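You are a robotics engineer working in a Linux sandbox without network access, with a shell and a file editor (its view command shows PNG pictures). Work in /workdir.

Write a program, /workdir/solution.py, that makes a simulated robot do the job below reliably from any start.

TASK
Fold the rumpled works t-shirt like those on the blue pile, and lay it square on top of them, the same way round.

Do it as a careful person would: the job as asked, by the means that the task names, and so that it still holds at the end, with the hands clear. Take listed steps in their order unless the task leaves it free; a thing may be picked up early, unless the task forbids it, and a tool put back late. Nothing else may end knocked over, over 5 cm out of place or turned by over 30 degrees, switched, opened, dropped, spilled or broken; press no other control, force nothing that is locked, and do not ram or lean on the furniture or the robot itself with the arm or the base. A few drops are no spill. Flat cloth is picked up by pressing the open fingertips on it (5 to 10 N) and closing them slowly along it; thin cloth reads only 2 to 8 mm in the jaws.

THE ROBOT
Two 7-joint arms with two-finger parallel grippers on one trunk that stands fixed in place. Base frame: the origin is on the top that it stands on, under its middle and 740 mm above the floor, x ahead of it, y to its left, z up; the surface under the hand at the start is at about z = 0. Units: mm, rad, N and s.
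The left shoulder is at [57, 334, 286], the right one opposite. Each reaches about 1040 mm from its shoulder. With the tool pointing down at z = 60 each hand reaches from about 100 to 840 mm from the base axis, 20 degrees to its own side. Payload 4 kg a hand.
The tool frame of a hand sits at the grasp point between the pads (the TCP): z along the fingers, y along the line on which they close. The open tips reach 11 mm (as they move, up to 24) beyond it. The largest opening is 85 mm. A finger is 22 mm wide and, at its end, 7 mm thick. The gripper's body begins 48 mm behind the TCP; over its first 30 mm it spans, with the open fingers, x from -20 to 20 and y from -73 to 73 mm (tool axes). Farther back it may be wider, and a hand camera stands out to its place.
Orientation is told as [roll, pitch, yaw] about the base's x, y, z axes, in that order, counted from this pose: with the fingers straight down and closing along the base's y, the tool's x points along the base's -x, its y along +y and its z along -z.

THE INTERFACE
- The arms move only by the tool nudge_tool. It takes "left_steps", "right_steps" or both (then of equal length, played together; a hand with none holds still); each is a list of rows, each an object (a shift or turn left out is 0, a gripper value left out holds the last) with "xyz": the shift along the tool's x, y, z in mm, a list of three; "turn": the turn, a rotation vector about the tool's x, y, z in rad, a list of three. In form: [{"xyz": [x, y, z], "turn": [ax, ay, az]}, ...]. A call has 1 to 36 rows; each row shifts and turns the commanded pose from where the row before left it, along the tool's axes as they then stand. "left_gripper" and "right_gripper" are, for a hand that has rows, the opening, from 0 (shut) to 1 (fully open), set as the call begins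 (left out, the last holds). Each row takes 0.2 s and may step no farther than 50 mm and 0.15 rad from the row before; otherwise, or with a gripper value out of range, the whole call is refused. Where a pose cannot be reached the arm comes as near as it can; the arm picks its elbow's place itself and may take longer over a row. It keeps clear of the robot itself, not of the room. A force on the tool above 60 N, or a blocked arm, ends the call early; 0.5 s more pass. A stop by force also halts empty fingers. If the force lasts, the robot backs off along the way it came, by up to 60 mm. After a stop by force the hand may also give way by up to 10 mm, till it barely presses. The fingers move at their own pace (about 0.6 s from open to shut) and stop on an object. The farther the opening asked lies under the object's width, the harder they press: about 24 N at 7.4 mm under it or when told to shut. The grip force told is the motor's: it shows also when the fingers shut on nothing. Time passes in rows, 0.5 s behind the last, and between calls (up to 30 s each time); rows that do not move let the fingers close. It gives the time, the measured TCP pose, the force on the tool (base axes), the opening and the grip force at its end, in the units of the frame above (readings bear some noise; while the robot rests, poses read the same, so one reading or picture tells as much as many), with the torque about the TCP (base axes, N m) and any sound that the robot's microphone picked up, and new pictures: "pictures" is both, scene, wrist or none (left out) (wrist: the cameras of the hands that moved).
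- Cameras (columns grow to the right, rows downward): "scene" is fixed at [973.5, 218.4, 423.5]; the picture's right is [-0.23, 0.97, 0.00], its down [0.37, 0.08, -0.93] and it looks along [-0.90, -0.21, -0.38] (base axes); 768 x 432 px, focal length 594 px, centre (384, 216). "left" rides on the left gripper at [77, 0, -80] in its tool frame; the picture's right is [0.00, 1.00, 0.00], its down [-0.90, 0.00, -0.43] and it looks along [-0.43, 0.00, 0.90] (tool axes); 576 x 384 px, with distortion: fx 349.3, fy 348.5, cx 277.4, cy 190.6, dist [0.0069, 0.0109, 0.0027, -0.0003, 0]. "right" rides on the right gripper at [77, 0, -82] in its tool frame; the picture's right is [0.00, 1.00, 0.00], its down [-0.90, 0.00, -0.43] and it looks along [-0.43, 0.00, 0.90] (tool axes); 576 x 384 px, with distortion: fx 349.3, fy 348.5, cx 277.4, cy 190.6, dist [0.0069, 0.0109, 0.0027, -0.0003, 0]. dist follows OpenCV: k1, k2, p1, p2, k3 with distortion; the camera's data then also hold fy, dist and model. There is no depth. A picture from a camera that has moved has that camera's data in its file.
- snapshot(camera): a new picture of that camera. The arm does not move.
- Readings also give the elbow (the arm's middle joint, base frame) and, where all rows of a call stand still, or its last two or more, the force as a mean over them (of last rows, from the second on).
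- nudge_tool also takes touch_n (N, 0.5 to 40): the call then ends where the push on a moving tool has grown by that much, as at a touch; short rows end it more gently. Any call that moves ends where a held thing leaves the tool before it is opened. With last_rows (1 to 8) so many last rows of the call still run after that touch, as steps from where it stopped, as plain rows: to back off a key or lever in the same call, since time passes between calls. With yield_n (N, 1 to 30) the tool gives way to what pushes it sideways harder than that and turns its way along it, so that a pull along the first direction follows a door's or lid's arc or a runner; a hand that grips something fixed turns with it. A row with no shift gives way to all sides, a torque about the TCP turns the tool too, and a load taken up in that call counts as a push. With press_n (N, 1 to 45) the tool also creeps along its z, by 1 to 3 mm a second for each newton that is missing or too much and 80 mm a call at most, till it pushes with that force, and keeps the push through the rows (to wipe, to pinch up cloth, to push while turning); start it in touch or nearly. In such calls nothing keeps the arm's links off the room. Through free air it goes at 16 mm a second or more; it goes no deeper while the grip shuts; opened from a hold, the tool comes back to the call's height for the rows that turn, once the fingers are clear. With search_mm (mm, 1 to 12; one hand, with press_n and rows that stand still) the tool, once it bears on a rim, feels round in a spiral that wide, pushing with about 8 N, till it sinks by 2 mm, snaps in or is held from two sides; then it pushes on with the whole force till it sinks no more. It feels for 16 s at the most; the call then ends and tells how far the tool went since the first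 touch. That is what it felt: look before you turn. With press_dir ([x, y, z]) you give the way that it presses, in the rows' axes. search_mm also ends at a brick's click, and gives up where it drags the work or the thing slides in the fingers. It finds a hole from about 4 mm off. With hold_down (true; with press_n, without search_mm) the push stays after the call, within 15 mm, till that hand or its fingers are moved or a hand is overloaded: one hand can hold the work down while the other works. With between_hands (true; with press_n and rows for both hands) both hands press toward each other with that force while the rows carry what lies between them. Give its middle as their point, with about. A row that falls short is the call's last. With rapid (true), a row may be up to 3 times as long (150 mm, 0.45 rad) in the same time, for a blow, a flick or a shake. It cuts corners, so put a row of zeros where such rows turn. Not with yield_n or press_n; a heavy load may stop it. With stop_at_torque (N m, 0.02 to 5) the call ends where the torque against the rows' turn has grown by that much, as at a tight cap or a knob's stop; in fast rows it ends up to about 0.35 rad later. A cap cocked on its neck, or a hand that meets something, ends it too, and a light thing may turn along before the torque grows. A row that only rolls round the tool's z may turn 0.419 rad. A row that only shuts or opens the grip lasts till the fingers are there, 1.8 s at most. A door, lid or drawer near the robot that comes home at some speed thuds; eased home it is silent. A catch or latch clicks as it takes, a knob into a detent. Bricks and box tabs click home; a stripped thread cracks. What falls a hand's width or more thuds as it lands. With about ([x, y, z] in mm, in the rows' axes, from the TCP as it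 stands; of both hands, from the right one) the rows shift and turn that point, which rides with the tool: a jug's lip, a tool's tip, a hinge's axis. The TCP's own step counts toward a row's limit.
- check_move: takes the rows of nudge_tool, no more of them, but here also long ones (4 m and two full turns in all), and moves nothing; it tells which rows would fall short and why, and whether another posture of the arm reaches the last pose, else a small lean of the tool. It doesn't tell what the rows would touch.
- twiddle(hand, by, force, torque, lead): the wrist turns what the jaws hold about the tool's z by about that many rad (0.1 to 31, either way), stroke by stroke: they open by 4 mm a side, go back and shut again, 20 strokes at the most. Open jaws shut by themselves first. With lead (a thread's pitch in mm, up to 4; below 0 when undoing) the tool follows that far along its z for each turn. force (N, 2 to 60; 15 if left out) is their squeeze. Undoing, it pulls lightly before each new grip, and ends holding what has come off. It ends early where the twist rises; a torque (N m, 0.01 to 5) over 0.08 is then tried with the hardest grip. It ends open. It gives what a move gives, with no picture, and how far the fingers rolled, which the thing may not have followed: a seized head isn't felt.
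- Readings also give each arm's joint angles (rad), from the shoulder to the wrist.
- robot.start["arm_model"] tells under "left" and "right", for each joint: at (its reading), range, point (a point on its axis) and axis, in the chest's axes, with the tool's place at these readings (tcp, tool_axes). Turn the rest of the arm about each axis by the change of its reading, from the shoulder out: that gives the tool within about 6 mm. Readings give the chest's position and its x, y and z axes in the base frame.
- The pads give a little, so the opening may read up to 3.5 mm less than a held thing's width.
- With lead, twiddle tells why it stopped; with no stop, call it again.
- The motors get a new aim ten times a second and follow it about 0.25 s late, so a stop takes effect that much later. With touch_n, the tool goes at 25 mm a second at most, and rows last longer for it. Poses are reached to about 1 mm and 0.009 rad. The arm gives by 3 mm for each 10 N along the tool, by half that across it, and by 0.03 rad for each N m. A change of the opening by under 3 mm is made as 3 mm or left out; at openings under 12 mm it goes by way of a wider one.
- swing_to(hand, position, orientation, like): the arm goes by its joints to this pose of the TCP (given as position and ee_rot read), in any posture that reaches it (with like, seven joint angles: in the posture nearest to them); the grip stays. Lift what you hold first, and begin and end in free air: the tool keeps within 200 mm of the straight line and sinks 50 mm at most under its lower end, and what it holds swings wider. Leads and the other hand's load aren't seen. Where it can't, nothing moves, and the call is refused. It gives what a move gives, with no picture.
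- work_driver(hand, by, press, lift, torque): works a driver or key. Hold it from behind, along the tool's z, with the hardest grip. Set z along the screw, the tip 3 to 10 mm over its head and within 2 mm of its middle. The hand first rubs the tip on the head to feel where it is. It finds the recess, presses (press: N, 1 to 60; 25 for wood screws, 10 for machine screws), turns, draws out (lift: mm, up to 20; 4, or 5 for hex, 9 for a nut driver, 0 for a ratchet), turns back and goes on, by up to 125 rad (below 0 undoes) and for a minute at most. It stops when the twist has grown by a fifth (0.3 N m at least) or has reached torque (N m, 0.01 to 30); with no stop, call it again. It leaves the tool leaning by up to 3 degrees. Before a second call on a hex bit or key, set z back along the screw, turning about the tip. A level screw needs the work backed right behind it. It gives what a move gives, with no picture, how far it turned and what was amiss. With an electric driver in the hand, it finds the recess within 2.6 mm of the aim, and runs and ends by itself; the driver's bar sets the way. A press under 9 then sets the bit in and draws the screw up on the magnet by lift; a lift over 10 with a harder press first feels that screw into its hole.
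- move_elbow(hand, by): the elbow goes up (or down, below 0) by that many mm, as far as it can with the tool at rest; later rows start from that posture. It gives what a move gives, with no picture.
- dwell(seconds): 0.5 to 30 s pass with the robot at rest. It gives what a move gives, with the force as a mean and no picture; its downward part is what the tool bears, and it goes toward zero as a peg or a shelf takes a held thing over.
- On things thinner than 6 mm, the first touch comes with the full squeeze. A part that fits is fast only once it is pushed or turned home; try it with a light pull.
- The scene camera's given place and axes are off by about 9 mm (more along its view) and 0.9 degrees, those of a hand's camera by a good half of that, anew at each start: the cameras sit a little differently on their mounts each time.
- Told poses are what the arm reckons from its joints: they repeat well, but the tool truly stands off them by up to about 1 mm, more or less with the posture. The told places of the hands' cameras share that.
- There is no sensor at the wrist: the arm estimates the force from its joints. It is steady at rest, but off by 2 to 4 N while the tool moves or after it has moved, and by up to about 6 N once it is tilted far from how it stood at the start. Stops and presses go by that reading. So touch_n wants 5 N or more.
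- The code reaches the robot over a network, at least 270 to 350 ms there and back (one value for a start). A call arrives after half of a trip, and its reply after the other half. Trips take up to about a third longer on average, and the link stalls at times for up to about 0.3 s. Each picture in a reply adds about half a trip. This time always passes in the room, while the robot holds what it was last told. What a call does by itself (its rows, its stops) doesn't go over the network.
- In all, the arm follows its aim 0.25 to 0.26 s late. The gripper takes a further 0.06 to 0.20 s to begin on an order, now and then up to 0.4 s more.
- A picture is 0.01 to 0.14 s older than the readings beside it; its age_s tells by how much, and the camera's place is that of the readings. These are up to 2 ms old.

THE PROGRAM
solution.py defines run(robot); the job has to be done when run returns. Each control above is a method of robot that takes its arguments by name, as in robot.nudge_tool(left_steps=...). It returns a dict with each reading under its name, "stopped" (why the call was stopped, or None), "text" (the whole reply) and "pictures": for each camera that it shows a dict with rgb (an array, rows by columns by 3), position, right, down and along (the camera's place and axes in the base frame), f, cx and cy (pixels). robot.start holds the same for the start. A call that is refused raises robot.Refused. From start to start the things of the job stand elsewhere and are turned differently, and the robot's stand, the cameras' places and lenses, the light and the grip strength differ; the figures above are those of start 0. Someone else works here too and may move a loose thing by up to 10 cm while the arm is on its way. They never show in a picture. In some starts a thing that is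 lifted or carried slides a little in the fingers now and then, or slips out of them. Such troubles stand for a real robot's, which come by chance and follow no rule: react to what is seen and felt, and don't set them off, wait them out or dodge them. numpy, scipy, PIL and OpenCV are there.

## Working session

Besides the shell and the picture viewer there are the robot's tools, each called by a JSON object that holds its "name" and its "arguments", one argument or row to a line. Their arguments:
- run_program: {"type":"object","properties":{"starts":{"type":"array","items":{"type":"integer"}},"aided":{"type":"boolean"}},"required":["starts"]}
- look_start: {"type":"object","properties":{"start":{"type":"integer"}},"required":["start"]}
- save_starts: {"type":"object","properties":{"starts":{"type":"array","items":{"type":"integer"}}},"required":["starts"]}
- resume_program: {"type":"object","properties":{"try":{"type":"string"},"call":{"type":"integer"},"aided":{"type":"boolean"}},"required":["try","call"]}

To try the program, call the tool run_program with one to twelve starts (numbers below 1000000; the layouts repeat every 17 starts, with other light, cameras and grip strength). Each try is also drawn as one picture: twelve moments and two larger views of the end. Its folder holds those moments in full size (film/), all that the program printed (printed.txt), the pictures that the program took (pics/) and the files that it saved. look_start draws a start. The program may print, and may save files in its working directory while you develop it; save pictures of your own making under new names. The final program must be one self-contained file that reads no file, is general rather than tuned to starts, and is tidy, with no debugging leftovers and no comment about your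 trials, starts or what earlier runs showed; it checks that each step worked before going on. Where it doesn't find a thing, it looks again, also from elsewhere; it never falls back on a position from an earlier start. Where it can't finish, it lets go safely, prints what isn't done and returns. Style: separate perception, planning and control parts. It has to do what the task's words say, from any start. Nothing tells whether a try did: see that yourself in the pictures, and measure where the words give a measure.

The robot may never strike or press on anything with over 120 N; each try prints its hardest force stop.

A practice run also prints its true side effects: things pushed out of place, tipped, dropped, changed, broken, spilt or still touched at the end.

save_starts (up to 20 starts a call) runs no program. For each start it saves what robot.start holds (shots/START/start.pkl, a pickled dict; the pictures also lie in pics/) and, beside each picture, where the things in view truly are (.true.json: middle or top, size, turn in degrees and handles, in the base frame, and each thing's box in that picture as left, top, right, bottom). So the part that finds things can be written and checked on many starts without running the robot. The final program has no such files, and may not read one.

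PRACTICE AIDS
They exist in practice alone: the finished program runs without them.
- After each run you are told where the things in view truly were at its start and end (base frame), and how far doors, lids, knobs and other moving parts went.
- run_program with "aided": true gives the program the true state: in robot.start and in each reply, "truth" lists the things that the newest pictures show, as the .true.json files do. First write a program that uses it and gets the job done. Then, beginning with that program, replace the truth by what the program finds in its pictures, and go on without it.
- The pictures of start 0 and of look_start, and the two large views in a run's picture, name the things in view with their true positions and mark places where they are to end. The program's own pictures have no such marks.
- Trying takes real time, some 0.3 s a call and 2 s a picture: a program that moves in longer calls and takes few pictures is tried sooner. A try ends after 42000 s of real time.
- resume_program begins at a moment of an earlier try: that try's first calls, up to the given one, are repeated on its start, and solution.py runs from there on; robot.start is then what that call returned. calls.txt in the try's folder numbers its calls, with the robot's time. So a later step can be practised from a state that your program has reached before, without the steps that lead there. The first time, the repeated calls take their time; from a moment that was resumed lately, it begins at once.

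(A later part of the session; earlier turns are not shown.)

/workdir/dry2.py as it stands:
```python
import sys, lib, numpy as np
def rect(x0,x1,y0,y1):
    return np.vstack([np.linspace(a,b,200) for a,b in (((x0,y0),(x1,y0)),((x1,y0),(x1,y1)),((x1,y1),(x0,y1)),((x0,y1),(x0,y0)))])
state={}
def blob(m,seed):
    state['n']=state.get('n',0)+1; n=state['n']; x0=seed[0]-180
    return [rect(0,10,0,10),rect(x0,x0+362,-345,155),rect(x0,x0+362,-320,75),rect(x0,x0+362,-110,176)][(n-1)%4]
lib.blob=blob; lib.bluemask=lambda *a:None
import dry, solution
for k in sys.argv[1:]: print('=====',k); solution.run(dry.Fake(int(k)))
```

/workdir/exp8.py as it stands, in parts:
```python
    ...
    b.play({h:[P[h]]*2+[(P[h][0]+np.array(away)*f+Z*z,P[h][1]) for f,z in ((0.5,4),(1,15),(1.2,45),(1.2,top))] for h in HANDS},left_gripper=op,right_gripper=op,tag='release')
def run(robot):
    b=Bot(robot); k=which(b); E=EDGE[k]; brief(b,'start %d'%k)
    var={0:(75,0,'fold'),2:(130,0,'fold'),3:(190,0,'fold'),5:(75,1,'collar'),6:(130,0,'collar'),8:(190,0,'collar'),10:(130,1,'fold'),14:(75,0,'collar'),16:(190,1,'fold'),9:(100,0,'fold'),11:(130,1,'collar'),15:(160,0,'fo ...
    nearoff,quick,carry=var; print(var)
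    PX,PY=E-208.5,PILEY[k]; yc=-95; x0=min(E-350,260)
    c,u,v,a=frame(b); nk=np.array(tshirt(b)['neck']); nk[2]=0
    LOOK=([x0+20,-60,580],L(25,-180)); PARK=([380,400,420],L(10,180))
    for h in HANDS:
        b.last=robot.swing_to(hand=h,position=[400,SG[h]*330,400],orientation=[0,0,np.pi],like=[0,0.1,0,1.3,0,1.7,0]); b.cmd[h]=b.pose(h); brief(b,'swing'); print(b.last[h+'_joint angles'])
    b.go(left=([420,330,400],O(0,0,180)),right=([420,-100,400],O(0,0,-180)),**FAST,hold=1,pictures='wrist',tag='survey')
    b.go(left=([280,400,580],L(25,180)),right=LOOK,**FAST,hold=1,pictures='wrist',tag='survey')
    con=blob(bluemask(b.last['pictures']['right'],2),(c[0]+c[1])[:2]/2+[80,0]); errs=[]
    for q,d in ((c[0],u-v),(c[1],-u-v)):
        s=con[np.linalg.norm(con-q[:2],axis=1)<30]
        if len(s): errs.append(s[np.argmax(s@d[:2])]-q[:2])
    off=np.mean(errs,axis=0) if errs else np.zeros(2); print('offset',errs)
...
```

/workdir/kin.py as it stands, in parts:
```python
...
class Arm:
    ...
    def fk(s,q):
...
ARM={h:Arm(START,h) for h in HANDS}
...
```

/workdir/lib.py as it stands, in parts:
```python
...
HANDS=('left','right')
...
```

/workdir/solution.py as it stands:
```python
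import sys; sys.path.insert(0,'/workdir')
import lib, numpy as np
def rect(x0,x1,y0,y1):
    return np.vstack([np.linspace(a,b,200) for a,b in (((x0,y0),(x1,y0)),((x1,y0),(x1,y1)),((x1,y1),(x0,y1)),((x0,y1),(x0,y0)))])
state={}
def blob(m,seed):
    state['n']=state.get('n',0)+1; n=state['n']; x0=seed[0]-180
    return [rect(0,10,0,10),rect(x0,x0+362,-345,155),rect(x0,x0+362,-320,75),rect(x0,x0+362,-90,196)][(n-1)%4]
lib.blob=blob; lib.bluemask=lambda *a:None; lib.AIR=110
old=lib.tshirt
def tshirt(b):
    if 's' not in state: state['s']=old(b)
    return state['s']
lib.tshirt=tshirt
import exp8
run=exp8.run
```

{"name": "run_program", "arguments": {
  "starts": [0,3,5,9,11,15],
  "aided": true
}}

```text
start 0: the program ran to its end; ended at 128 s after 37 calls; force stops 0; side effects: none; picture: runs/008_start0/film.png
truly, at the start (base frame, mm): works t-shirt middle [460.0, 43.0, 12.0], its own corners (two of the hem, then the upper outer ends) [[426.0, 261.0, 2.0], [362.0, -232.0, 2.0], [508.0, 23.0, 34.0], [608.0, 26.0, 28.0]], the middle of its top edge [281.0, 155.0, 2.0], 37% lying open; folded works t-shirt middle [477.0, 524.0, 29.0], turned 91.0 degrees; folded works t-shirt middle [459.0, 519.0, 9.0], turned 89.0 degrees
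truly, at the end (base frame, mm): works t-shirt middle [460.0, 43.0, 12.0], its own corners (two of the hem, then the upper outer ends) [[426.0, 261.0, 2.0], [362.0, -232.0, 2.0], [508.0, 23.0, 34.0], [608.0, 26.0, 28.0]], the middle of its top edge [281.0, 155.0, 2.0], 37% lying open
0 w85.1 g0 | r [281, -60, 580] F0 w85.1 g0
      q [0.15, -0.11, 0.36, 1.61, 0.0, 1.47, 0.21] [0.16, 0.17, -1.4, 1.01, 0.68, 2.0, -1.24]
      cloth [[426, 261, 2], [362, -232, 2], [508, 23, 34], [608, 26, 28]] neck [281.0, 155.0, 2.0] open 0.37 top 49.0
packet: x 260.0 622.0 far 196.0 -90.0 near 196.0 -90.0
28  t=104.1 06:32:49  | l [431, 249, 379] F1 w85.1 g0 | r [432, -151, 380] F0 w85.1 g0
      q [0.33, 0.15, 0.15, 1.46, -0.02, 1.53, -1.41] [-0.2, 0.37, -0.98, 1.33, 0.31, 1.59, -1.96]
29 carry over t=106.7 06:32:53  | l [604, 158, 134] F-2 w60.2 g0 | r [607, -54, 134] F0 w60.5 g0
      q [0.42, 0.77, 0.22, 1.29, -0.18, 1.1, -1.75] [0.18, 0.97, -0.7, 1.07, 0.58, 1.29, -2.38]
30 carry down t=108.6 06:32:55  | l [604, 158, 109] F0 w60.2 g0 | r [607, -54, 110] F0 w60.5 g0
      q [0.42, 0.8, 0.22, 1.32, -0.19, 1.05, -1.74] [0.18, 0.99, -0.68, 1.1, 0.59, 1.23, -2.39]
31 carry grip t=111.0 06:32:58  | l [604, 158, 110] F0 w0.0 g18 | r [607, -54, 110] F0 w0.0 g19
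      q [0.42, 0.8, 0.22, 1.32, -0.19, 1.05, -1.74] [0.18, 0.99, -0.68, 1.1, 0.59, 1.23, -2.39]
32 lift t=116.8 06:33:07  | l [275, 628, 450] F1 w0.0 g17 | r [280, 419, 450] F0 w0.0 g20
      q [-0.24, 0.17, 0.89, 1.27, -0.13, 1.76, -0.47] [1.12, 0.81, -0.72, 0.49, 0.66, 1.25, -3.04]
      cloth [[426, 261, 2], [362, -232, 2], [508, 23, 34], [608, 26, 28]] neck [281.0, 155.0, 2.0] open 0.37 top 49.0
33 lay t=120.6 06:33:14  | l [634, 630, 109] F0 w0.0 g17 | r [642, 418, 111] F0 w0.0 g20
      q [-0.23, 1.04, 0.68, 0.93, -0.59, 1.34, -0.8] [0.79, 1.36, -0.58, 0.51, 0.84, 0.5, -2.81]
      cloth [[426, 261, 2], [362, -232, 2], [508, 23, 34], [608, 26, 28]] neck [281.0, 155.0, 2.0] open 0.37 top 49.0
34 release t=123.2 06:33:18  | l [653, 630, 169] F0 w30.1 g0 | r [659, 418, 171] F0 w30.1 g0
      q [-0.27, 1.03, 0.68, 0.71, -0.57, 1.53, -0.88] [0.81, 1.36, -0.66, 0.3, 0.76, 0.67, -2.62]
35 end t=127.6 06:33:23  | l [306, 523, 580] F0 w85.1 g0 | r [402, -100, 420] F0 w85.1 g0
      q [-0.28, -0.16, 0.55, 1.18, -0.24, 1.8, 0.74] [-0.15, 0.52, -1.38, 1.2, 0.52, 1.8, -1.07]
      cloth [[426, 261, 2], [362, -232, 2], [508, 23, 34], [608, 26, 28]] neck [281.0, 155.0, 2.0] open 0.37 top 49.0
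{'name': 'works t-shirt', 'centre': [460.0, 43.0, 12.0], 'corners': [[667.0, 200.0, 1.0], [258.0, 173.0, 5.0], [362.0, -232.0, 2.0], [528.0, -232.0, 4.0]], 'top_z': 49.0, 'own_corners': [[426.0, 261.0, 2.0], [362.0, -232.0, 2.0], [508.0, 23.0, 34.0], [608.0, 26.0, 28.0]], 'lies_open': 0.37, 'neck': [281.0, 155.0, 2.0]}

start 3: the program ran to its end; ended at 130 s after 37 calls; force stops 0; side effects: none; picture: runs/008_start3/film.png
truly, at the start (base frame, mm): works t-shirt middle [476.0, -84.0, 12.0], its own corners (two of the hem, then the upper outer ends) [[431.0, 132.0, 2.0], [390.0, -364.0, 2.0], [524.0, -102.0, 34.0], [624.0, -95.0, 28.0]], the middle of its top edge [292.0, 20.0, 2.0], 37% lying open; folded works t-shirt middle [477.0, 374.0, 29.0], turned 91.0 degrees; folded works t-shirt middle [459.0, 369.0, 9.0], turned 89.0 degrees
truly, at the end (base frame, mm): works t-shirt middle [476.0, -84.0, 12.0], its own corners (two of the hem, then the upper outer ends) [[431.0, 132.0, 2.0], [390.0, -364.0, 2.0], [524.0, -102.0, 34.0], [624.0, -95.0, 28.0]], the middle of its top edge [292.0, 20.0, 2.0], 37% lying open
0 | r [281, -59, 580] F0 w85.3 g0
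      q [-0.09, -0.09, 0.16, 1.6, -0.03, 1.46, 0.25] [0.16, 0.16, -1.38, 1.0, 0.66, 1.99, -1.23]
      cloth [[431, 132, 2], [390, -364, 2], [524, -102, 34], [624, -95, 28]] neck [292.0, 20.0, 2.0] open 0.37 top 49.0
packet: x 260.0 622.0 far 196.0 -90.0 near 196.0 -90.0
28  t=107.0 06:32:56  | l [432, 251, 380] F0 w85.3 g0 | r [431, -150, 380] F1 w85.3 g0
      q [0.15, 0.16, -0.07, 1.45, 0.01, 1.53, -1.44] [-0.22, 0.4, -1.05, 1.32, 0.34, 1.61, -2.0]
29 carry over t=109.6 06:32:59  | l [606, 159, 134] F0 w60.5 g0 | r [604, -52, 133] F1 w60.5 g0
      q [0.29, 0.77, -0.02, 1.28, 0.02, 1.09, -1.89] [0.16, 0.98, -0.75, 1.07, 0.63, 1.31, -2.4]
30 carry down t=111.4 06:33:01  | l [606, 159, 110] F1 w60.5 g0 | r [604, -52, 109] F2 w60.5 g0
      q [0.29, 0.8, -0.02, 1.31, 0.01, 1.03, -1.89] [0.17, 1.01, -0.74, 1.1, 0.64, 1.25, -2.42]
31 carry grip t=113.7 06:33:04  | l [606, 159, 110] F1 w0.0 g36 | r [604, -52, 109] F2 w0.0 g35
      q [0.29, 0.8, -0.02, 1.31, 0.01, 1.03, -1.89] [0.17, 1.01, -0.74, 1.1, 0.64, 1.25, -2.42]
32 lift t=118.9 06:33:14  | l [276, 479, 449] F1 w0.0 g36 | r [278, 270, 449] F0 w0.0 g35
      q [-0.1, -0.14, 0.42, 1.52, 0.06, 1.75, -1.05] [1.03, 0.72, -0.75, 0.5, 0.58, 1.71, -2.96]
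      cloth [[431, 132, 2], [390, -364, 2], [524, -102, 34], [624, -95, 28]] neck [292.0, 20.0, 2.0] open 0.37 top 49.0
33 lay t=122.7 06:33:21  | l [637, 480, 109] F0 w0.0 g35 | r [638, 269, 108] F0 w0.0 g35
      q [-0.1, 0.86, 0.32, 1.2, -0.26, 1.12, -1.14] [0.68, 1.28, -0.7, 0.46, 0.74, 1.09, -2.56]
      cloth [[431, 132, 2], [390, -364, 2], [524, -102, 34], [624, -95, 28]] neck [292.0, 20.0, 2.0] open 0.37 top 49.0
34 release t=125.4 06:33:25  | l [655, 480, 170] F-2 w30.0 g0 | r [655, 268, 168] F0 w30.0 g0
      q [-0.1, 0.84, 0.33, 1.03, -0.25, 1.3, -1.18] [0.78, 1.35, -0.71, 0.03, 0.7, 1.35, -2.37]
35 end t=129.8 06:33:30  | l [306, 374, 580] F-1 w85.3 g0 | r [401, -99, 419] F1 w85.3 g0
      q [-0.15, -0.34, 0.09, 1.31, -0.07, 1.74, 0.21] [-0.13, 0.47, -1.27, 1.2, 0.46, 1.77, -1.01]
      cloth [[431, 132, 2], [390, -364, 2], [524, -102, 34], [624, -95, 28]] neck [292.0, 20.0, 2.0] open 0.37 top 49.0
{'name': 'works t-shirt', 'centre': [476.0, -84.0, 12.0], 'corners': [[675.0, 82.0, 1.0], [268.0, 37.0, 5.0], [390.0, -364.0, 2.0], [556.0, -355.0, 4.0]], 'top_z': 49.0, 'own_corners': [[431.0, 132.0, 2.0], [390.0, -364.0, 2.0], [524.0, -102.0, 34.0], [624.0, -95.0, 28.0]], 'lies_open': 0.37, 'neck': [292.0, 20.0, 2.0]}

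start 5: the program ran to its end; ended at 135 s after 37 calls; force stops 0; side effects: none; picture: runs/008_start5/film.png
truly, at the start (base frame, mm): works t-shirt middle [457.0, 116.0, 12.0], its own corners (two of the hem, then the upper outer ends) [[390.0, 326.0, 2.0], [401.0, -171.0, 2.0], [507.0, 103.0, 34.0], [606.0, 121.0, 28.0]], the middle of its top edge [263.0, 200.0, 2.0], 37% lying open; folded works t-shirt middle [477.0, 524.0, 29.0], turned 91.0 degrees; folded works t-shirt middle [459.0, 519.0, 9.0], turned 89.0 degrees
truly, at the end (base frame, mm): works t-shirt middle [457.0, 116.0, 12.0], its own corners (two of the hem, then the upper outer ends) [[390.0, 326.0, 2.0], [401.0, -171.0, 2.0], [507.0, 103.0, 34.0], [606.0, 121.0, 28.0]], the middle of its top edge [263.0, 200.0, 2.0], 37% lying open
| r [279, -62, 581] F0 w85.3 g0
      q [-0.06, -0.1, 0.18, 1.6, -0.02, 1.46, 0.24] [0.11, 0.15, -1.42, 1.02, 0.65, 1.98, -1.22]
      cloth [[390, 326, 2], [401, -171, 2], [507, 103, 34], [606, 121, 28]] neck [263.0, 200.0, 2.0] open 0.37 top 49.0
packet: x 260.0 622.0 far 196.0 -90.0 near 196.0 -90.0
28  t=109.1 06:33:00  | l [381, 250, 380] F0 w85.3 g0 | r [380, -150, 380] F2 w85.3 g0
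      q [0.12, 0.04, -0.13, 1.58, 0.0, 1.52, -1.47] [-0.34, 0.27, -1.12, 1.46, 0.24, 1.56, -1.99]
29 carry over t=112.1 06:33:04  | l [288, 166, 129] F1 w72.5 g0 | r [285, -59, 130] F0 w72.5 g0
      q [0.36, 0.26, -0.3, 2.28, 0.13, 0.62, -2.34] [0.4, 0.44, -0.62, 2.06, 0.37, 0.74, -2.82]
30 carry down t=114.0 06:33:07  | l [289, 166, 110] F0 w72.5 g0 | r [286, -59, 110] F0 w72.5 g0
      q [0.36, 0.31, -0.32, 2.3, 0.18, 0.55, -2.4] [0.49, 0.46, -0.51, 2.09, 0.34, 0.67, -2.79]
31 carry grip t=116.2 06:33:11  | l [289, 165, 110] F0 w0.0 g34 | r [286, -59, 110] F0 w0.0 g28
      q [0.36, 0.31, -0.32, 2.3, 0.18, 0.55, -2.4] [0.49, 0.46, -0.51, 2.09, 0.34, 0.67, -2.79]
32 lift t=123.0 06:33:23  | l [666, 638, 431] F1 w0.0 g34 | r [666, 410, 433] F-4 w0.0 g28
      q [-0.5, 0.69, -0.11, 0.53, 0.08, 1.53, -1.13] [0.79, 1.01, -0.39, 0.53, 0.58, 0.41, -2.73]
      cloth [[390, 326, 2], [401, -171, 2], [507, 103, 34], [606, 121, 28]] neck [263.0, 200.0, 2.0] open 0.37 top 49.0
33 lay t=126.5 06:33:29  | l [361, 636, 110] F0 w0.0 g34 | r [361, 412, 114] F0 w0.0 g28
      q [-0.9, 0.54, -0.15, 1.85, 0.11, 0.76, -0.88] [1.1, 1.22, -0.42, 0.48, 0.43, 1.16, -2.87]
      cloth [[390, 326, 2], [401, -171, 2], [507, 103, 34], [606, 121, 28]] neck [263.0, 200.0, 2.0] open 0.37 top 49.0
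34 release t=129.7 06:33:32  | l [337, 637, 205] F0 w29.9 g0 | r [338, 411, 207] F0 w29.9 g0
      q [-0.95, 0.36, -0.15, 1.77, 0.06, 1.02, -0.8] [1.16, 1.16, -0.4, 0.3, 0.4, 1.39, -2.85]
35 end t=134.7 06:33:39  | l [307, 524, 580] F0 w85.3 g0 | r [401, -100, 420] F0 w85.3 g0
      q [-1.29, -0.11, -0.2, 1.15, -0.42, 1.86, 0.92] [-0.04, 0.36, -0.98, 1.2, 0.3, 1.72, -0.87]
      cloth [[390, 326, 2], [401, -171, 2], [507, 103, 34], [606, 121, 28]] neck [263.0, 200.0, 2.0] open 0.37 top 49.0
{'name': 'works t-shirt', 'centre': [457.0, 116.0, 12.0], 'corners': [[638.0, 302.0, 1.0], [237.0, 214.0, 5.0], [401.0, -171.0, 2.0], [565.0, -146.0, 4.0]], 'top_z': 49.0, 'own_corners': [[390.0, 326.0, 2.0], [401.0, -171.0, 2.0], [507.0, 103.0, 34.0], [606.0, 121.0, 28.0]], 'lies_open': 0.37, 'neck': [263.0, 200.0, 2.0]}

start 9: the program ran to its end; ended at 133 s after 37 calls; force stops 0; side effects: none; picture: runs/008_start9/film.png
truly, at the start (base frame, mm): works t-shirt middle [366.0, 43.0, 12.0], its own corners (two of the hem, then the upper outer ends) [[263.0, 238.0, 2.0], [362.0, -250.0, 2.0], [418.0, 39.0, 34.0], [512.0, 74.0, 28.0]], the middle of its top edge [161.0, 91.0, 2.0], 37% lying open; folded works t-shirt middle [376.0, 524.0, 29.0], turned 91.0 degrees; folded works t-shirt middle [359.0, 519.0, 9.0], turned 89.0 degrees
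truly, at the end (base frame, mm): works t-shirt middle [366.0, 43.0, 12.0], its own corners (two of the hem, then the upper outer ends) [[263.0, 238.0, 2.0], [362.0, -250.0, 2.0], [418.0, 39.0, 34.0], [512.0, 74.0, 28.0]], the middle of its top edge [161.0, 91.0, 2.0], 37% lying open
 w85.2 g0 | r [255, -60, 579] F2 w85.2 g0
      q [-0.09, -0.1, 0.15, 1.61, -0.03, 1.46, 0.24] [0.15, 0.12, -1.41, 1.03, 0.62, 2.0, -1.26]
      cloth [[263, 238, 2], [362, -250, 2], [418, 39, 34], [512, 74, 28]] neck [161.0, 91.0, 2.0] open 0.37 top 49.0
packet: x 235.0 597.0 far 196.0 -90.0 near 196.0 -90.0
28  t=107.7 06:32:47  | l [430, 248, 379] F-1 w85.2 g0 | r [430, -151, 378] F1 w85.2 g0
      q [0.14, 0.16, -0.08, 1.46, 0.01, 1.53, -1.45] [-0.24, 0.4, -1.06, 1.34, 0.35, 1.6, -2.0]
29 carry over t=110.7 06:32:51  | l [579, 157, 134] F-1 w60.3 g0 | r [579, -53, 134] F1 w60.0 g0
      q [0.29, 0.72, -0.05, 1.39, 0.04, 1.04, -1.92] [0.15, 0.93, -0.75, 1.18, 0.62, 1.25, -2.45]
30 carry down t=112.6 06:32:54  | l [580, 158, 110] F0 w60.3 g0 | r [579, -53, 110] F0 w60.0 g0
      q [0.29, 0.75, -0.05, 1.41, 0.04, 0.98, -1.92] [0.16, 0.96, -0.73, 1.21, 0.63, 1.2, -2.46]
31 carry grip t=114.8 06:32:57  | l [580, 158, 110] F0 w0.0 g27 | r [579, -53, 110] F0 w0.0 g26
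      q [0.29, 0.75, -0.05, 1.41, 0.04, 0.98, -1.92] [0.16, 0.96, -0.73, 1.21, 0.63, 1.2, -2.46]
32 lift t=120.9 06:33:06  | l [176, 628, 449] F0 w0.0 g26 | r [176, 418, 450] F0 w0.0 g26
      q [-0.24, -0.0, 0.98, 1.41, -0.0, 1.74, -0.35] [1.34, 0.74, -0.31, 0.52, 0.27, 1.28, -3.07]
      cloth [[263, 238, 2], [362, -250, 2], [418, 39, 34], [512, 74, 28]] neck [161.0, 91.0, 2.0] open 0.37 top 49.0
33 lay t=125.3 06:33:14  | l [537, 628, 110] F0 w0.0 g26 | r [535, 418, 109] F1 w0.0 g26
      q [-0.21, 0.85, 0.68, 1.37, -0.55, 1.11, -0.61] [0.96, 1.25, -0.21, 0.54, 0.26, 0.74, -2.67]
      cloth [[263, 238, 2], [362, -250, 2], [418, 39, 34], [512, 74, 28]] neck [161.0, 91.0, 2.0] open 0.37 top 49.0
34 release t=127.8 06:33:18  | l [555, 628, 170] F-1 w30.0 g0 | r [554, 419, 169] F2 w30.0 g0
      q [-0.2, 0.81, 0.7, 1.22, -0.51, 1.28, -0.68] [0.96, 1.27, -0.22, 0.29, 0.23, 0.96, -2.59]
35 end t=133.1 06:33:25  | l [206, 522, 580] F0 w85.2 g0 | r [400, -100, 419] F1 w85.2 g0
      q [-0.3, -0.32, 0.64, 1.24, -0.17, 1.89, 0.86] [0.11, 0.31, -0.72, 1.21, 0.2, 1.7, -0.78]
      cloth [[263, 238, 2], [362, -250, 2], [418, 39, 34], [512, 74, 28]] neck [161.0, 91.0, 2.0] open 0.37 top 49.0
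{'name': 'works t-shirt', 'centre': [366.0, 43.0, 12.0], 'corners': [[519.0, -195.0, 4.0], [511.0, 258.0, 1.0], [133.0, 100.0, 5.0], [362.0, -250.0, 2.0]], 'top_z': 49.0, 'own_corners': [[263.0, 238.0, 2.0], [362.0, -250.0, 2.0], [418.0, 39.0, 34.0], [512.0, 74.0, 28.0]], 'lies_open': 0.37, 'neck': [161.0, 91.0, 2.0]}

start 11: the program ran to its end; ended at 133 s after 37 calls; force stops 0; side effects: none; picture: runs/008_start11/film.png
truly, at the start (base frame, mm): works t-shirt middle [353.0, -70.0, 12.0], its own corners (two of the hem, then the upper outer ends) [[312.0, 146.0, 2.0], [261.0, -349.0, 2.0], [400.0, -89.0, 34.0], [500.0, -84.0, 28.0]], the middle of its top edge [170.0, 36.0, 2.0], 37% lying open; folded works t-shirt middle [377.0, 374.0, 29.0], turned 91.0 degrees; folded works t-shirt middle [359.0, 369.0, 9.0], turned 89.0 degrees
truly, at the end (base frame, mm): works t-shirt middle [353.0, -70.0, 12.0], its own corners (two of the hem, then the upper outer ends) [[312.0, 146.0, 2.0], [261.0, -349.0, 2.0], [400.0, -89.0, 34.0], [500.0, -84.0, 28.0]], the middle of its top edge [170.0, 36.0, 2.0], 37% lying open
 g0 | r [253, -60, 579] F-1 w85.2 g0
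      q [0.05, -0.1, 0.26, 1.61, -0.01, 1.46, 0.22] [0.16, 0.13, -1.4, 1.03, 0.63, 2.0, -1.27]
      cloth [[312, 146, 2], [261, -349, 2], [400, -89, 34], [500, -84, 28]] neck [170.0, 36.0, 2.0] open 0.37 top 49.0
packet: x 235.0 597.0 far 196.0 -90.0 near 196.0 -90.0
28  t=108.5 06:32:49  | l [381, 249, 378] F0 w85.2 g0 | r [379, -150, 380] F0 w85.2 g0
      q [0.21, 0.04, -0.04, 1.59, 0.0, 1.51, -1.47] [-0.31, 0.26, -1.08, 1.46, 0.23, 1.56, -1.98]
29 carry over t=111.5 06:32:53  | l [261, 169, 128] F1 w72.0 g0 | r [261, -61, 129] F0 w72.4 g0
      q [0.49, 0.24, -0.28, 2.31, 0.19, 0.66, -2.5] [0.47, 0.4, -0.59, 2.11, 0.34, 0.72, -2.86]
30 carry down t=113.3 06:32:56  | l [261, 169, 108] F1 w72.0 g0 | r [261, -61, 109] F0 w72.4 g0
      q [0.52, 0.3, -0.26, 2.34, 0.23, 0.58, -2.54] [0.57, 0.43, -0.46, 2.14, 0.32, 0.64, -2.83]
31 carry grip t=115.6 06:33:00  | l [261, 169, 108] F1 w0.0 g14 | r [262, -61, 109] F0 w0.0 g16
      q [0.52, 0.3, -0.26, 2.34, 0.23, 0.58, -2.54] [0.57, 0.43, -0.46, 2.14, 0.32, 0.64, -2.83]
32 lift t=121.7 06:33:09  | l [566, 486, 428] F1 w0.0 g14 | r [564, 262, 429] F-2 w0.0 g16
      q [-0.32, 0.56, -0.04, 0.7, 0.02, 1.86, -1.28] [0.75, 0.78, -0.42, 0.54, 0.37, 1.21, -2.54]
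      cloth [[312, 146, 2], [261, -349, 2], [400, -89, 34], [500, -84, 28]] neck [170.0, 36.0, 2.0] open 0.37 top 49.0
33 lay t=125.1 06:33:15  | l [261, 485, 108] F1 w0.0 g14 | r [260, 260, 108] F0 w0.0 g16
      q [-0.67, 0.27, -0.0, 2.37, -0.0, 0.54, -0.9] [1.11, 0.94, -0.31, 1.05, 0.27, 1.18, -2.97]
      cloth [[312, 146, 2], [261, -349, 2], [400, -89, 34], [500, -84, 28]] neck [170.0, 36.0, 2.0] open 0.37 top 49.0
34 release t=127.8 06:33:19  | l [237, 486, 203] F0 w30.0 g0 | r [236, 260, 204] F-1 w30.0 g0
      q [-0.71, -0.0, 0.01, 2.24, 0.0, 0.94, -0.84] [1.21, 0.83, -0.18, 0.94, 0.14, 1.38, -2.92]
35 end t=132.3 06:33:24  | l [206, 373, 577] F1 w85.2 g0 | r [399, -100, 419] F0 w85.2 g0
      q [-0.47, -0.51, 0.11, 1.37, -0.19, 1.9, 0.47] [0.29, 0.26, -0.43, 1.22, 0.11, 1.69, -0.7]
      cloth [[312, 146, 2], [261, -349, 2], [400, -89, 34], [500, -84, 28]] neck [170.0, 36.0, 2.0] open 0.37 top 49.0
{'name': 'works t-shirt', 'centre': [353.0, -70.0, 12.0], 'corners': [[555.0, 92.0, 1.0], [146.0, 54.0, 5.0], [261.0, -349.0, 2.0], [428.0, -343.0, 4.0]], 'top_z': 49.0, 'own_corners': [[312.0, 146.0, 2.0], [261.0, -349.0, 2.0], [400.0, -89.0, 34.0], [500.0, -84.0, 28.0]], 'lies_open': 0.37, 'neck': [170.0, 36.0, 2.0]}

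start 15: the program ran to its end; ended at 131 s after 37 calls; force stops 0; side effects: none; picture: runs/008_start15/film.png
truly, at the start (base frame, mm): works t-shirt middle [359.0, -67.0, 12.0], its own corners (two of the hem, then the upper outer ends) [[323.0, 150.0, 2.0], [262.0, -344.0, 2.0], [407.0, -87.0, 34.0], [507.0, -84.0, 28.0]], the middle of its top edge [179.0, 43.0, 2.0], 37% lying open; folded works t-shirt middle [377.0, 374.0, 29.0], turned 91.0 degrees; folded works t-shirt middle [359.0, 369.0, 9.0], turned 89.0 degrees
truly, at the end (base frame, mm): works t-shirt middle [359.0, -67.0, 12.0], its own corners (two of the hem, then the upper outer ends) [[323.0, 150.0, 2.0], [262.0, -344.0, 2.0], [407.0, -87.0, 34.0], [507.0, -84.0, 28.0]], the middle of its top edge [179.0, 43.0, 2.0], 37% lying open
 g0 | r [255, -61, 580] F0 w85.2 g0
      q [-0.14, -0.09, 0.11, 1.6, -0.04, 1.46, 0.25] [0.15, 0.12, -1.4, 1.03, 0.62, 1.99, -1.25]
      cloth [[323, 150, 2], [262, -344, 2], [407, -87, 34], [507, -84, 28]] neck [179.0, 43.0, 2.0] open 0.37 top 49.0
packet: x 235.0 597.0 far 196.0 -90.0 near 196.0 -90.0
28  t=107.7 06:32:52  | l [431, 249, 380] F0 w85.2 g0 | r [431, -150, 380] F0 w85.2 g0
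      q [0.12, 0.16, -0.12, 1.45, 0.02, 1.54, -1.46] [-0.22, 0.39, -1.04, 1.33, 0.34, 1.6, -1.99]
29 carry over t=110.0 06:32:55  | l [580, 156, 136] F1 w60.0 g0 | r [580, -51, 136] F0 w60.3 g0
      q [0.27, 0.72, -0.1, 1.38, 0.08, 1.05, -1.95] [0.15, 0.93, -0.75, 1.17, 0.61, 1.25, -2.44]
30 carry down t=111.9 06:32:58  | l [580, 156, 111] F0 w60.0 g0 | r [580, -51, 111] F2 w60.3 g0
      q [0.27, 0.75, -0.09, 1.41, 0.08, 0.99, -1.95] [0.16, 0.96, -0.73, 1.21, 0.62, 1.19, -2.46]
31 carry grip t=114.1 06:33:01  | l [580, 156, 111] F0 w0.0 g22 | r [580, -51, 111] F2 w0.0 g23
      q [0.27, 0.75, -0.09, 1.41, 0.08, 0.99, -1.95] [0.16, 0.96, -0.73, 1.21, 0.62, 1.19, -2.46]
32 lift t=119.6 06:33:11  | l [177, 478, 449] F0 w0.0 g22 | r [177, 269, 452] F0 w0.0 g23
      q [0.0, -0.38, 0.5, 1.65, 0.18, 1.83, -1.06] [1.24, 0.66, -0.47, 0.52, 0.34, 1.75, -3.06]
      cloth [[323, 150, 2], [262, -344, 2], [407, -87, 34], [507, -84, 28]] neck [179.0, 43.0, 2.0] open 0.37 top 49.0
33 lay t=123.3 06:33:17  | l [537, 477, 109] F1 w0.0 g22 | r [538, 270, 112] F0 w0.0 g23
      q [-0.04, 0.68, 0.43, 1.61, -0.34, 0.92, -0.98] [0.82, 1.2, -0.39, 0.48, 0.39, 1.28, -2.57]
      cloth [[323, 150, 2], [262, -344, 2], [407, -87, 34], [507, -84, 28]] neck [179.0, 43.0, 2.0] open 0.37 top 49.0
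34 release t=126.1 06:33:21  | l [555, 477, 170] F0 w30.0 g0 | r [555, 268, 172] F0 w30.0 g0
      q [-0.02, 0.63, 0.46, 1.48, -0.3, 1.1, -1.03] [0.87, 1.3, -0.38, 0.04, 0.37, 1.58, -2.46]
35 end t=130.6 06:33:27  | l [206, 374, 580] F0 w85.2 g0 | r [400, -100, 420] F0 w85.2 g0
      q [0.02, -0.53, 0.15, 1.36, 0.02, 1.88, 0.14] [0.12, 0.29, -0.68, 1.21, 0.18, 1.69, -0.76]
      cloth [[323, 150, 2], [262, -344, 2], [407, -87, 34], [507, -84, 28]] neck [179.0, 43.0, 2.0] open 0.37 top 49.0
{'name': 'works t-shirt', 'centre': [359.0, -67.0, 12.0], 'corners': [[565.0, 91.0, 1.0], [156.0, 61.0, 5.0], [262.0, -344.0, 2.0], [428.0, -342.0, 4.0]], 'top_z': 49.0, 'own_corners': [[323.0, 150.0, 2.0], [262.0, -344.0, 2.0], [407.0, -87.0, 34.0], [507.0, -84.0, 28.0]], 'lies_open': 0.37, 'neck': [179.0, 43.0, 2.0]}
```

```bash
cd /workdir; grep -H '!!' runs/008_*/printed.txt | cut -c1-260; python3 - <<'E'
import re,ast,glob
from kin import *
def pts(a): return np.vstack([np.linspace(a[i],a[i+1],15) for i in range(3)])
for f in sorted(glob.glob('runs/008_*/printed.txt')):
    L_=open(f).read().split('\n'); out=[]
    for i,l in enumerate(L_):
        if l.startswith('      q'):
            q=[ast.literal_eval(x) for x in re.findall(r'\[.*?\]',l)]
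            lk=[]
            for h,qq in zip(HANDS,q):
                x,_,P,_=ARM[h].fk(qq); lk.append(pts(np.vstack([P[[1,3,5]],x])))
            d=np.linalg.norm(lk[0][:,None]-lk[1][None],axis=2).min()
            if d<185: out.append('%s:%d'%(' '.join(L_[i-1].split(' t=')[0].split()),d))
    print(f,out)
E
sed -n '/^9 hem over/,/^27/p' runs/008_start11/printed.txt | grep -v cloth | cut -c1-140 | paste - - | sed 's/t=[0-9.]* [0-9:]*//; s/F-*[0-9]* w[0-9.]* g[0-9]*//g' | cut -c1-200 | head -24
```

```text
runs/008_start0/printed.txt ['32 lift:139']
runs/008_start11/printed.txt []
runs/008_start15/printed.txt ['15 side over:179', '16 side down:168', '17 side grip:174', '18 flip:174', '19 release:174']
runs/008_start3/printed.txt ['15 side over:152', '16 side down:153', '17 side grip:153', '18 flip:154', '19 release:148']
runs/008_start5/printed.txt []
runs/008_start9/printed.txt ['32 lift:96']
```

```bash
cd /workdir; python3 - <<'E'
s=open('/workdir/exp8.py').read()
s=s.replace("top=95","top=90")
s=s.replace("def run(robot):\n","def run(robot):\n    import contextlib,traceback\n    with open('log.txt','w',buffering=1) as f, contextlib.redirect_stdout(f):\n        try: job(robot)\n        except Exception: traceback.print_exc(file=f)\n    print(open('log.txt').read()[-300:])\ndef job(robot):\n")
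s=s.replace("3:(190,0,'fold')","3:(170,0,'fold')").replace("8:(190,0,'collar')","8:(170,0,'collar')").replace("16:(190,1,'fold')","16:(75,1,'fold')").replace("9:(100,0,'fold')","9:(100,0,'collar')").replace("15:(160,0,'fold')","15:(100,0,'fold')")
open('/workdir/solution.py','w').write(s)
E
python3 dry2.py 0 9 | tail -3 | cut -c1-100; grep -c . log.txt; grep -i -A5 traceback log.txt; rm log.txt
```

```text
===== 9
0, 12.0], 'corners': [[519.0, -195.0, 4.0], [511.0, 258.0, 1.0], [133.0, 100.0, 5.0], [362.0, -250.0

104
```

{"name": "run_program", "arguments": {
  "starts": [0,2,3,5,6,8,9,10,11,14,15,16],
  "aided": true
}}

```text
start 0: the program ran to its end; ended at 150 s after 37 calls; force stops 0; side effects: none; picture: runs/009_start0/film.png
truly, at the start (base frame, mm): works t-shirt middle [460.0, 43.0, 12.0], its own corners (two of the hem, then the upper outer ends) [[426.0, 261.0, 2.0], [362.0, -232.0, 2.0], [508.0, 23.0, 34.0], [608.0, 26.0, 28.0]], the middle of its top edge [281.0, 155.0, 2.0], 37% lying open; folded works t-shirt middle [477.0, 524.0, 29.0], turned 91.0 degrees; folded works t-shirt middle [459.0, 519.0, 9.0], turned 89.0 degrees
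truly, at the end (base frame, mm): works t-shirt middle [509.0, 510.0, 55.0], its own corners (two of the hem, then the upper outer ends) [[417.0, 505.0, 41.0], [471.0, 512.0, 41.0], [435.0, 582.0, 40.0], [406.0, 360.0, 12.0]], the middle of its top edge [308.0, 466.0, 41.0], 29% lying open
ntre': [509.0, 510.0, 55.0], 'corners': [[666.0, 407.0, 65.0], [666.0, 610.0, 69.0], [301.0, 623.0, 51.0], [311.0, 428.0, 48.0]], 'top_z': 103.0, 'own_corners': [[417.0, 505.0, 41.0], [471.0, 512.0, 41.0], [435.0, 582.0, 40.0], [406.0, 360.0, 12.0]], 'lies_open': 0.29, 'neck': [308.0, 466.0, 41.0]}

start 2: the simulator could not run this start; take another

start 3: the simulator could not run this start; take another

start 5: the program ran to its end; ended at 149 s after 37 calls; force stops 0; side effects: none; picture: runs/009_start5/film.png
truly, at the start (base frame, mm): works t-shirt middle [457.0, 116.0, 12.0], its own corners (two of the hem, then the upper outer ends) [[390.0, 326.0, 2.0], [401.0, -171.0, 2.0], [507.0, 103.0, 34.0], [606.0, 121.0, 28.0]], the middle of its top edge [263.0, 200.0, 2.0], 37% lying open; folded works t-shirt middle [477.0, 524.0, 29.0], turned 91.0 degrees; folded works t-shirt middle [459.0, 519.0, 9.0], turned 89.0 degrees
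truly, at the end (base frame, mm): works t-shirt middle [536.0, 469.0, 48.0], its own corners (two of the hem, then the upper outer ends) [[582.0, 171.0, 9.0], [524.0, 298.0, 11.0], [546.0, 558.0, 60.0], [527.0, 452.0, 71.0]], the middle of its top edge [318.0, 530.0, 42.0], 35% lying open
 'centre': [536.0, 469.0, 48.0], 'corners': [[719.0, 316.0, 4.0], [454.0, 667.0, 64.0], [309.0, 588.0, 49.0], [582.0, 171.0, 9.0]], 'top_z': 91.0, 'own_corners': [[582.0, 171.0, 9.0], [524.0, 298.0, 11.0], [546.0, 558.0, 60.0], [527.0, 452.0, 71.0]], 'lies_open': 0.35, 'neck': [318.0, 530.0, 42.0]}

start 6: the program ran to its end; ended at 143 s after 37 calls; force stops 0; side effects: none; picture: runs/009_start6/film.png
truly, at the start (base frame, mm): works t-shirt middle [427.0, -88.0, 12.0], its own corners (two of the hem, then the upper outer ends) [[368.0, 124.0, 2.0], [360.0, -373.0, 2.0], [477.0, -103.0, 34.0], [576.0, -89.0, 28.0]], the middle of its top edge [237.0, 3.0, 2.0], 37% lying open; folded works t-shirt middle [477.0, 374.0, 29.0], turned 91.0 degrees; folded works t-shirt middle [459.0, 369.0, 9.0], turned 89.0 degrees
truly, at the end (base frame, mm): works t-shirt middle [530.0, 325.0, 51.0], its own corners (two of the hem, then the upper outer ends) [[427.0, 295.0, 43.0], [663.0, 173.0, 13.0], [541.0, 453.0, 40.0], [484.0, 216.0, 1.0]], the middle of its top edge [325.0, 416.0, 41.0], 31% lying open
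entre': [530.0, 325.0, 51.0], 'corners': [[628.0, 460.0, 63.0], [329.0, 504.0, 49.0], [355.0, 224.0, 66.0], [657.0, 161.0, 11.0]], 'top_z': 114.0, 'own_corners': [[427.0, 295.0, 43.0], [663.0, 173.0, 13.0], [541.0, 453.0, 40.0], [484.0, 216.0, 1.0]], 'lies_open': 0.31, 'neck': [325.0, 416.0, 41.0]}

start 8: the program ran to its end; ended at 139 s after 37 calls; force stops 0; side effects: none; picture: runs/009_start8/film.png
truly, at the start (base frame, mm): works t-shirt middle [492.0, -51.0, 12.0], its own corners (two of the hem, then the upper outer ends) [[408.0, 153.0, 2.0], [459.0, -342.0, 2.0], [542.0, -60.0, 34.0], [639.0, -34.0, 28.0]], the middle of its top edge [292.0, 17.0, 2.0], 36% lying open; folded works t-shirt middle [476.0, 424.0, 29.0], turned 91.0 degrees; folded works t-shirt middle [459.0, 419.0, 9.0], turned 89.0 degrees
truly, at the end (base frame, mm): works t-shirt middle [528.0, 358.0, 50.0], its own corners (two of the hem, then the upper outer ends) [[641.0, 264.0, 8.0], [447.0, 253.0, 2.0], [465.0, 504.0, 41.0], [545.0, 236.0, 49.0]], the middle of its top edge [340.0, 438.0, 41.0], 30% lying open
, 'centre': [528.0, 358.0, 50.0], 'corners': [[690.0, 307.0, 44.0], [418.0, 545.0, 54.0], [316.0, 486.0, 60.0], [532.0, 137.0, 2.0]], 'top_z': 94.0, 'own_corners': [[641.0, 264.0, 8.0], [447.0, 253.0, 2.0], [465.0, 504.0, 41.0], [545.0, 236.0, 49.0]], 'lies_open': 0.3, 'neck': [340.0, 438.0, 41.0]}

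start 9: the program ran to its end; ended at 148 s after 37 calls; force stops 0; side effects: none; picture: runs/009_start9/film.png
truly, at the start (base frame, mm): works t-shirt middle [366.0, 43.0, 12.0], its own corners (two of the hem, then the upper outer ends) [[263.0, 238.0, 2.0], [362.0, -250.0, 2.0], [418.0, 39.0, 34.0], [512.0, 74.0, 28.0]], the middle of its top edge [161.0, 91.0, 2.0], 37% lying open; folded works t-shirt middle [376.0, 524.0, 29.0], turned 91.0 degrees; folded works t-shirt middle [359.0, 519.0, 9.0], turned 89.0 degrees
truly, at the end (base frame, mm): works t-shirt middle [430.0, 464.0, 47.0], its own corners (two of the hem, then the upper outer ends) [[440.0, 359.0, 8.0], [571.0, 237.0, 2.0], [361.0, 609.0, 40.0], [399.0, 481.0, 71.0]], the middle of its top edge [205.0, 546.0, 41.0], 32% lying open
 'centre': [430.0, 464.0, 47.0], 'corners': [[505.0, 576.0, 46.0], [228.0, 644.0, 49.0], [187.0, 472.0, 42.0], [571.0, 237.0, 2.0]], 'top_z': 99.0, 'own_corners': [[440.0, 359.0, 8.0], [571.0, 237.0, 2.0], [361.0, 609.0, 40.0], [399.0, 481.0, 71.0]], 'lies_open': 0.32, 'neck': [205.0, 546.0, 41.0]}

start 10: the program ran to its end; ended at 150 s after 37 calls; force stops 0; side effects: none; picture: runs/009_start10/film.png
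truly, at the start (base frame, mm): works t-shirt middle [426.0, 56.0, 12.0], its own corners (two of the hem, then the upper outer ends) [[377.0, 271.0, 2.0], [346.0, -226.0, 2.0], [475.0, 39.0, 34.0], [575.0, 49.0, 28.0]], the middle of its top edge [240.0, 155.0, 2.0], 36% lying open; folded works t-shirt middle [477.0, 524.0, 29.0], turned 91.0 degrees; folded works t-shirt middle [459.0, 519.0, 9.0], turned 89.0 degrees
truly, at the end (base frame, mm): works t-shirt middle [508.0, 538.0, 52.0], its own corners (two of the hem, then the upper outer ends) [[406.0, 442.0, 41.0], [355.0, 580.0, 41.0], [444.0, 555.0, 40.0], [469.0, 383.0, 34.0]], the middle of its top edge [318.0, 563.0, 41.0], 30% lying open
centre': [508.0, 538.0, 52.0], 'corners': [[661.0, 413.0, 70.0], [671.0, 660.0, 54.0], [344.0, 685.0, 35.0], [412.0, 370.0, 34.0]], 'top_z': 94.0, 'own_corners': [[406.0, 442.0, 41.0], [355.0, 580.0, 41.0], [444.0, 555.0, 40.0], [469.0, 383.0, 34.0]], 'lies_open': 0.3, 'neck': [318.0, 563.0, 41.0]}

start 11: the program ran to its end; ended at 154 s after 37 calls; force stops 0; side effects: none; picture: runs/009_start11/film.png
truly, at the start (base frame, mm): works t-shirt middle [353.0, -70.0, 12.0], its own corners (two of the hem, then the upper outer ends) [[312.0, 146.0, 2.0], [261.0, -349.0, 2.0], [400.0, -89.0, 34.0], [500.0, -84.0, 28.0]], the middle of its top edge [170.0, 36.0, 2.0], 37% lying open; folded works t-shirt middle [377.0, 374.0, 29.0], turned 91.0 degrees; folded works t-shirt middle [359.0, 369.0, 9.0], turned 89.0 degrees
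truly, at the end (base frame, mm): works t-shirt middle [427.0, 320.0, 49.0], its own corners (two of the hem, then the upper outer ends) [[410.0, 227.0, 38.0], [527.0, 121.0, 2.0], [397.0, 383.0, 40.0], [433.0, 186.0, 60.0]], the middle of its top edge [222.0, 362.0, 41.0], 30% lying open
 'centre': [427.0, 320.0, 49.0], 'corners': [[465.0, 480.0, 47.0], [224.0, 485.0, 57.0], [238.0, 264.0, 45.0], [527.0, 121.0, 2.0]], 'top_z': 95.0, 'own_corners': [[410.0, 227.0, 38.0], [527.0, 121.0, 2.0], [397.0, 383.0, 40.0], [433.0, 186.0, 60.0]], 'lies_open': 0.3, 'neck': [222.0, 362.0, 41.0]}

start 14: the program ran to its end; ended at 146 s after 37 calls; force stops 0; side effects: none; picture: runs/009_start14/film.png
truly, at the start (base frame, mm): works t-shirt middle [399.0, -7.0, 12.0], its own corners (two of the hem, then the upper outer ends) [[361.0, 210.0, 2.0], [304.0, -284.0, 2.0], [446.0, -27.0, 34.0], [547.0, -23.0, 28.0]], the middle of its top edge [218.0, 102.0, 2.0], 37% lying open; folded works t-shirt middle [427.0, 474.0, 29.0], turned 91.0 degrees; folded works t-shirt middle [409.0, 469.0, 9.0], turned 89.0 degrees
truly, at the end (base frame, mm): works t-shirt middle [483.0, 405.0, 49.0], its own corners (two of the hem, then the upper outer ends) [[529.0, 315.0, 33.0], [571.0, 205.0, 9.0], [490.0, 613.0, 50.0], [425.0, 481.0, 65.0]], the middle of its top edge [280.0, 504.0, 41.0], 29% lying open
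centre': [483.0, 405.0, 49.0], 'corners': [[617.0, 250.0, 43.0], [518.0, 616.0, 54.0], [267.0, 577.0, 48.0], [475.0, 236.0, 24.0]], 'top_z': 99.0, 'own_corners': [[529.0, 315.0, 33.0], [571.0, 205.0, 9.0], [490.0, 613.0, 50.0], [425.0, 481.0, 65.0]], 'lies_open': 0.29, 'neck': [280.0, 504.0, 41.0]}

start 15: the program ran to its end; ended at 148 s after 37 calls; force stops 0; side effects: none; picture: runs/009_start15/film.png
truly, at the start (base frame, mm): works t-shirt middle [359.0, -67.0, 12.0], its own corners (two of the hem, then the upper outer ends) [[323.0, 150.0, 2.0], [262.0, -344.0, 2.0], [407.0, -87.0, 34.0], [507.0, -84.0, 28.0]], the middle of its top edge [179.0, 43.0, 2.0], 37% lying open; folded works t-shirt middle [377.0, 374.0, 29.0], turned 91.0 degrees; folded works t-shirt middle [359.0, 369.0, 9.0], turned 89.0 degrees
truly, at the end (base frame, mm): works t-shirt middle [404.0, 397.0, 51.0], its own corners (two of the hem, then the upper outer ends) [[291.0, 265.0, 45.0], [278.0, 424.0, 49.0], [285.0, 423.0, 40.0], [324.0, 261.0, 71.0]], the middle of its top edge [206.0, 417.0, 41.0], 33% lying open
entre': [404.0, 397.0, 51.0], 'corners': [[571.0, 243.0, 42.0], [568.0, 512.0, 61.0], [229.0, 544.0, 21.0], [287.0, 236.0, 47.0]], 'top_z': 91.0, 'own_corners': [[291.0, 265.0, 45.0], [278.0, 424.0, 49.0], [285.0, 423.0, 40.0], [324.0, 261.0, 71.0]], 'lies_open': 0.33, 'neck': [206.0, 417.0, 41.0]}

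start 16: the program ran to its end; ended at 142 s after 37 calls; force stops 0; side effects: none; picture: runs/009_start16/film.png
truly, at the start (base frame, mm): works t-shirt middle [415.0, -66.0, 12.0], its own corners (two of the hem, then the upper outer ends) [[385.0, 152.0, 2.0], [311.0, -340.0, 2.0], [462.0, -88.0, 34.0], [562.0, -87.0, 28.0]], the middle of its top edge [238.0, 49.0, 2.0], 37% lying open; folded works t-shirt middle [427.0, 424.0, 29.0], turned 91.0 degrees; folded works t-shirt middle [409.0, 419.0, 9.0], turned 89.0 degrees
truly, at the end (base frame, mm): works t-shirt middle [442.0, 461.0, 47.0], its own corners (two of the hem, then the upper outer ends) [[345.0, 334.0, 41.0], [306.0, 541.0, 41.0], [315.0, 567.0, 16.0], [360.0, 261.0, 23.0]], the middle of its top edge [252.0, 489.0, 41.0], 35% lying open
'centre': [442.0, 461.0, 47.0], 'corners': [[605.0, 290.0, 45.0], [608.0, 562.0, 57.0], [288.0, 618.0, 8.0], [366.0, 248.0, 2.0]], 'top_z': 86.0, 'own_corners': [[345.0, 334.0, 41.0], [306.0, 541.0, 41.0], [315.0, 567.0, 16.0], [360.0, 261.0, 23.0]], 'lies_open': 0.35, 'neck': [252.0, 489.0, 41.0]}
```

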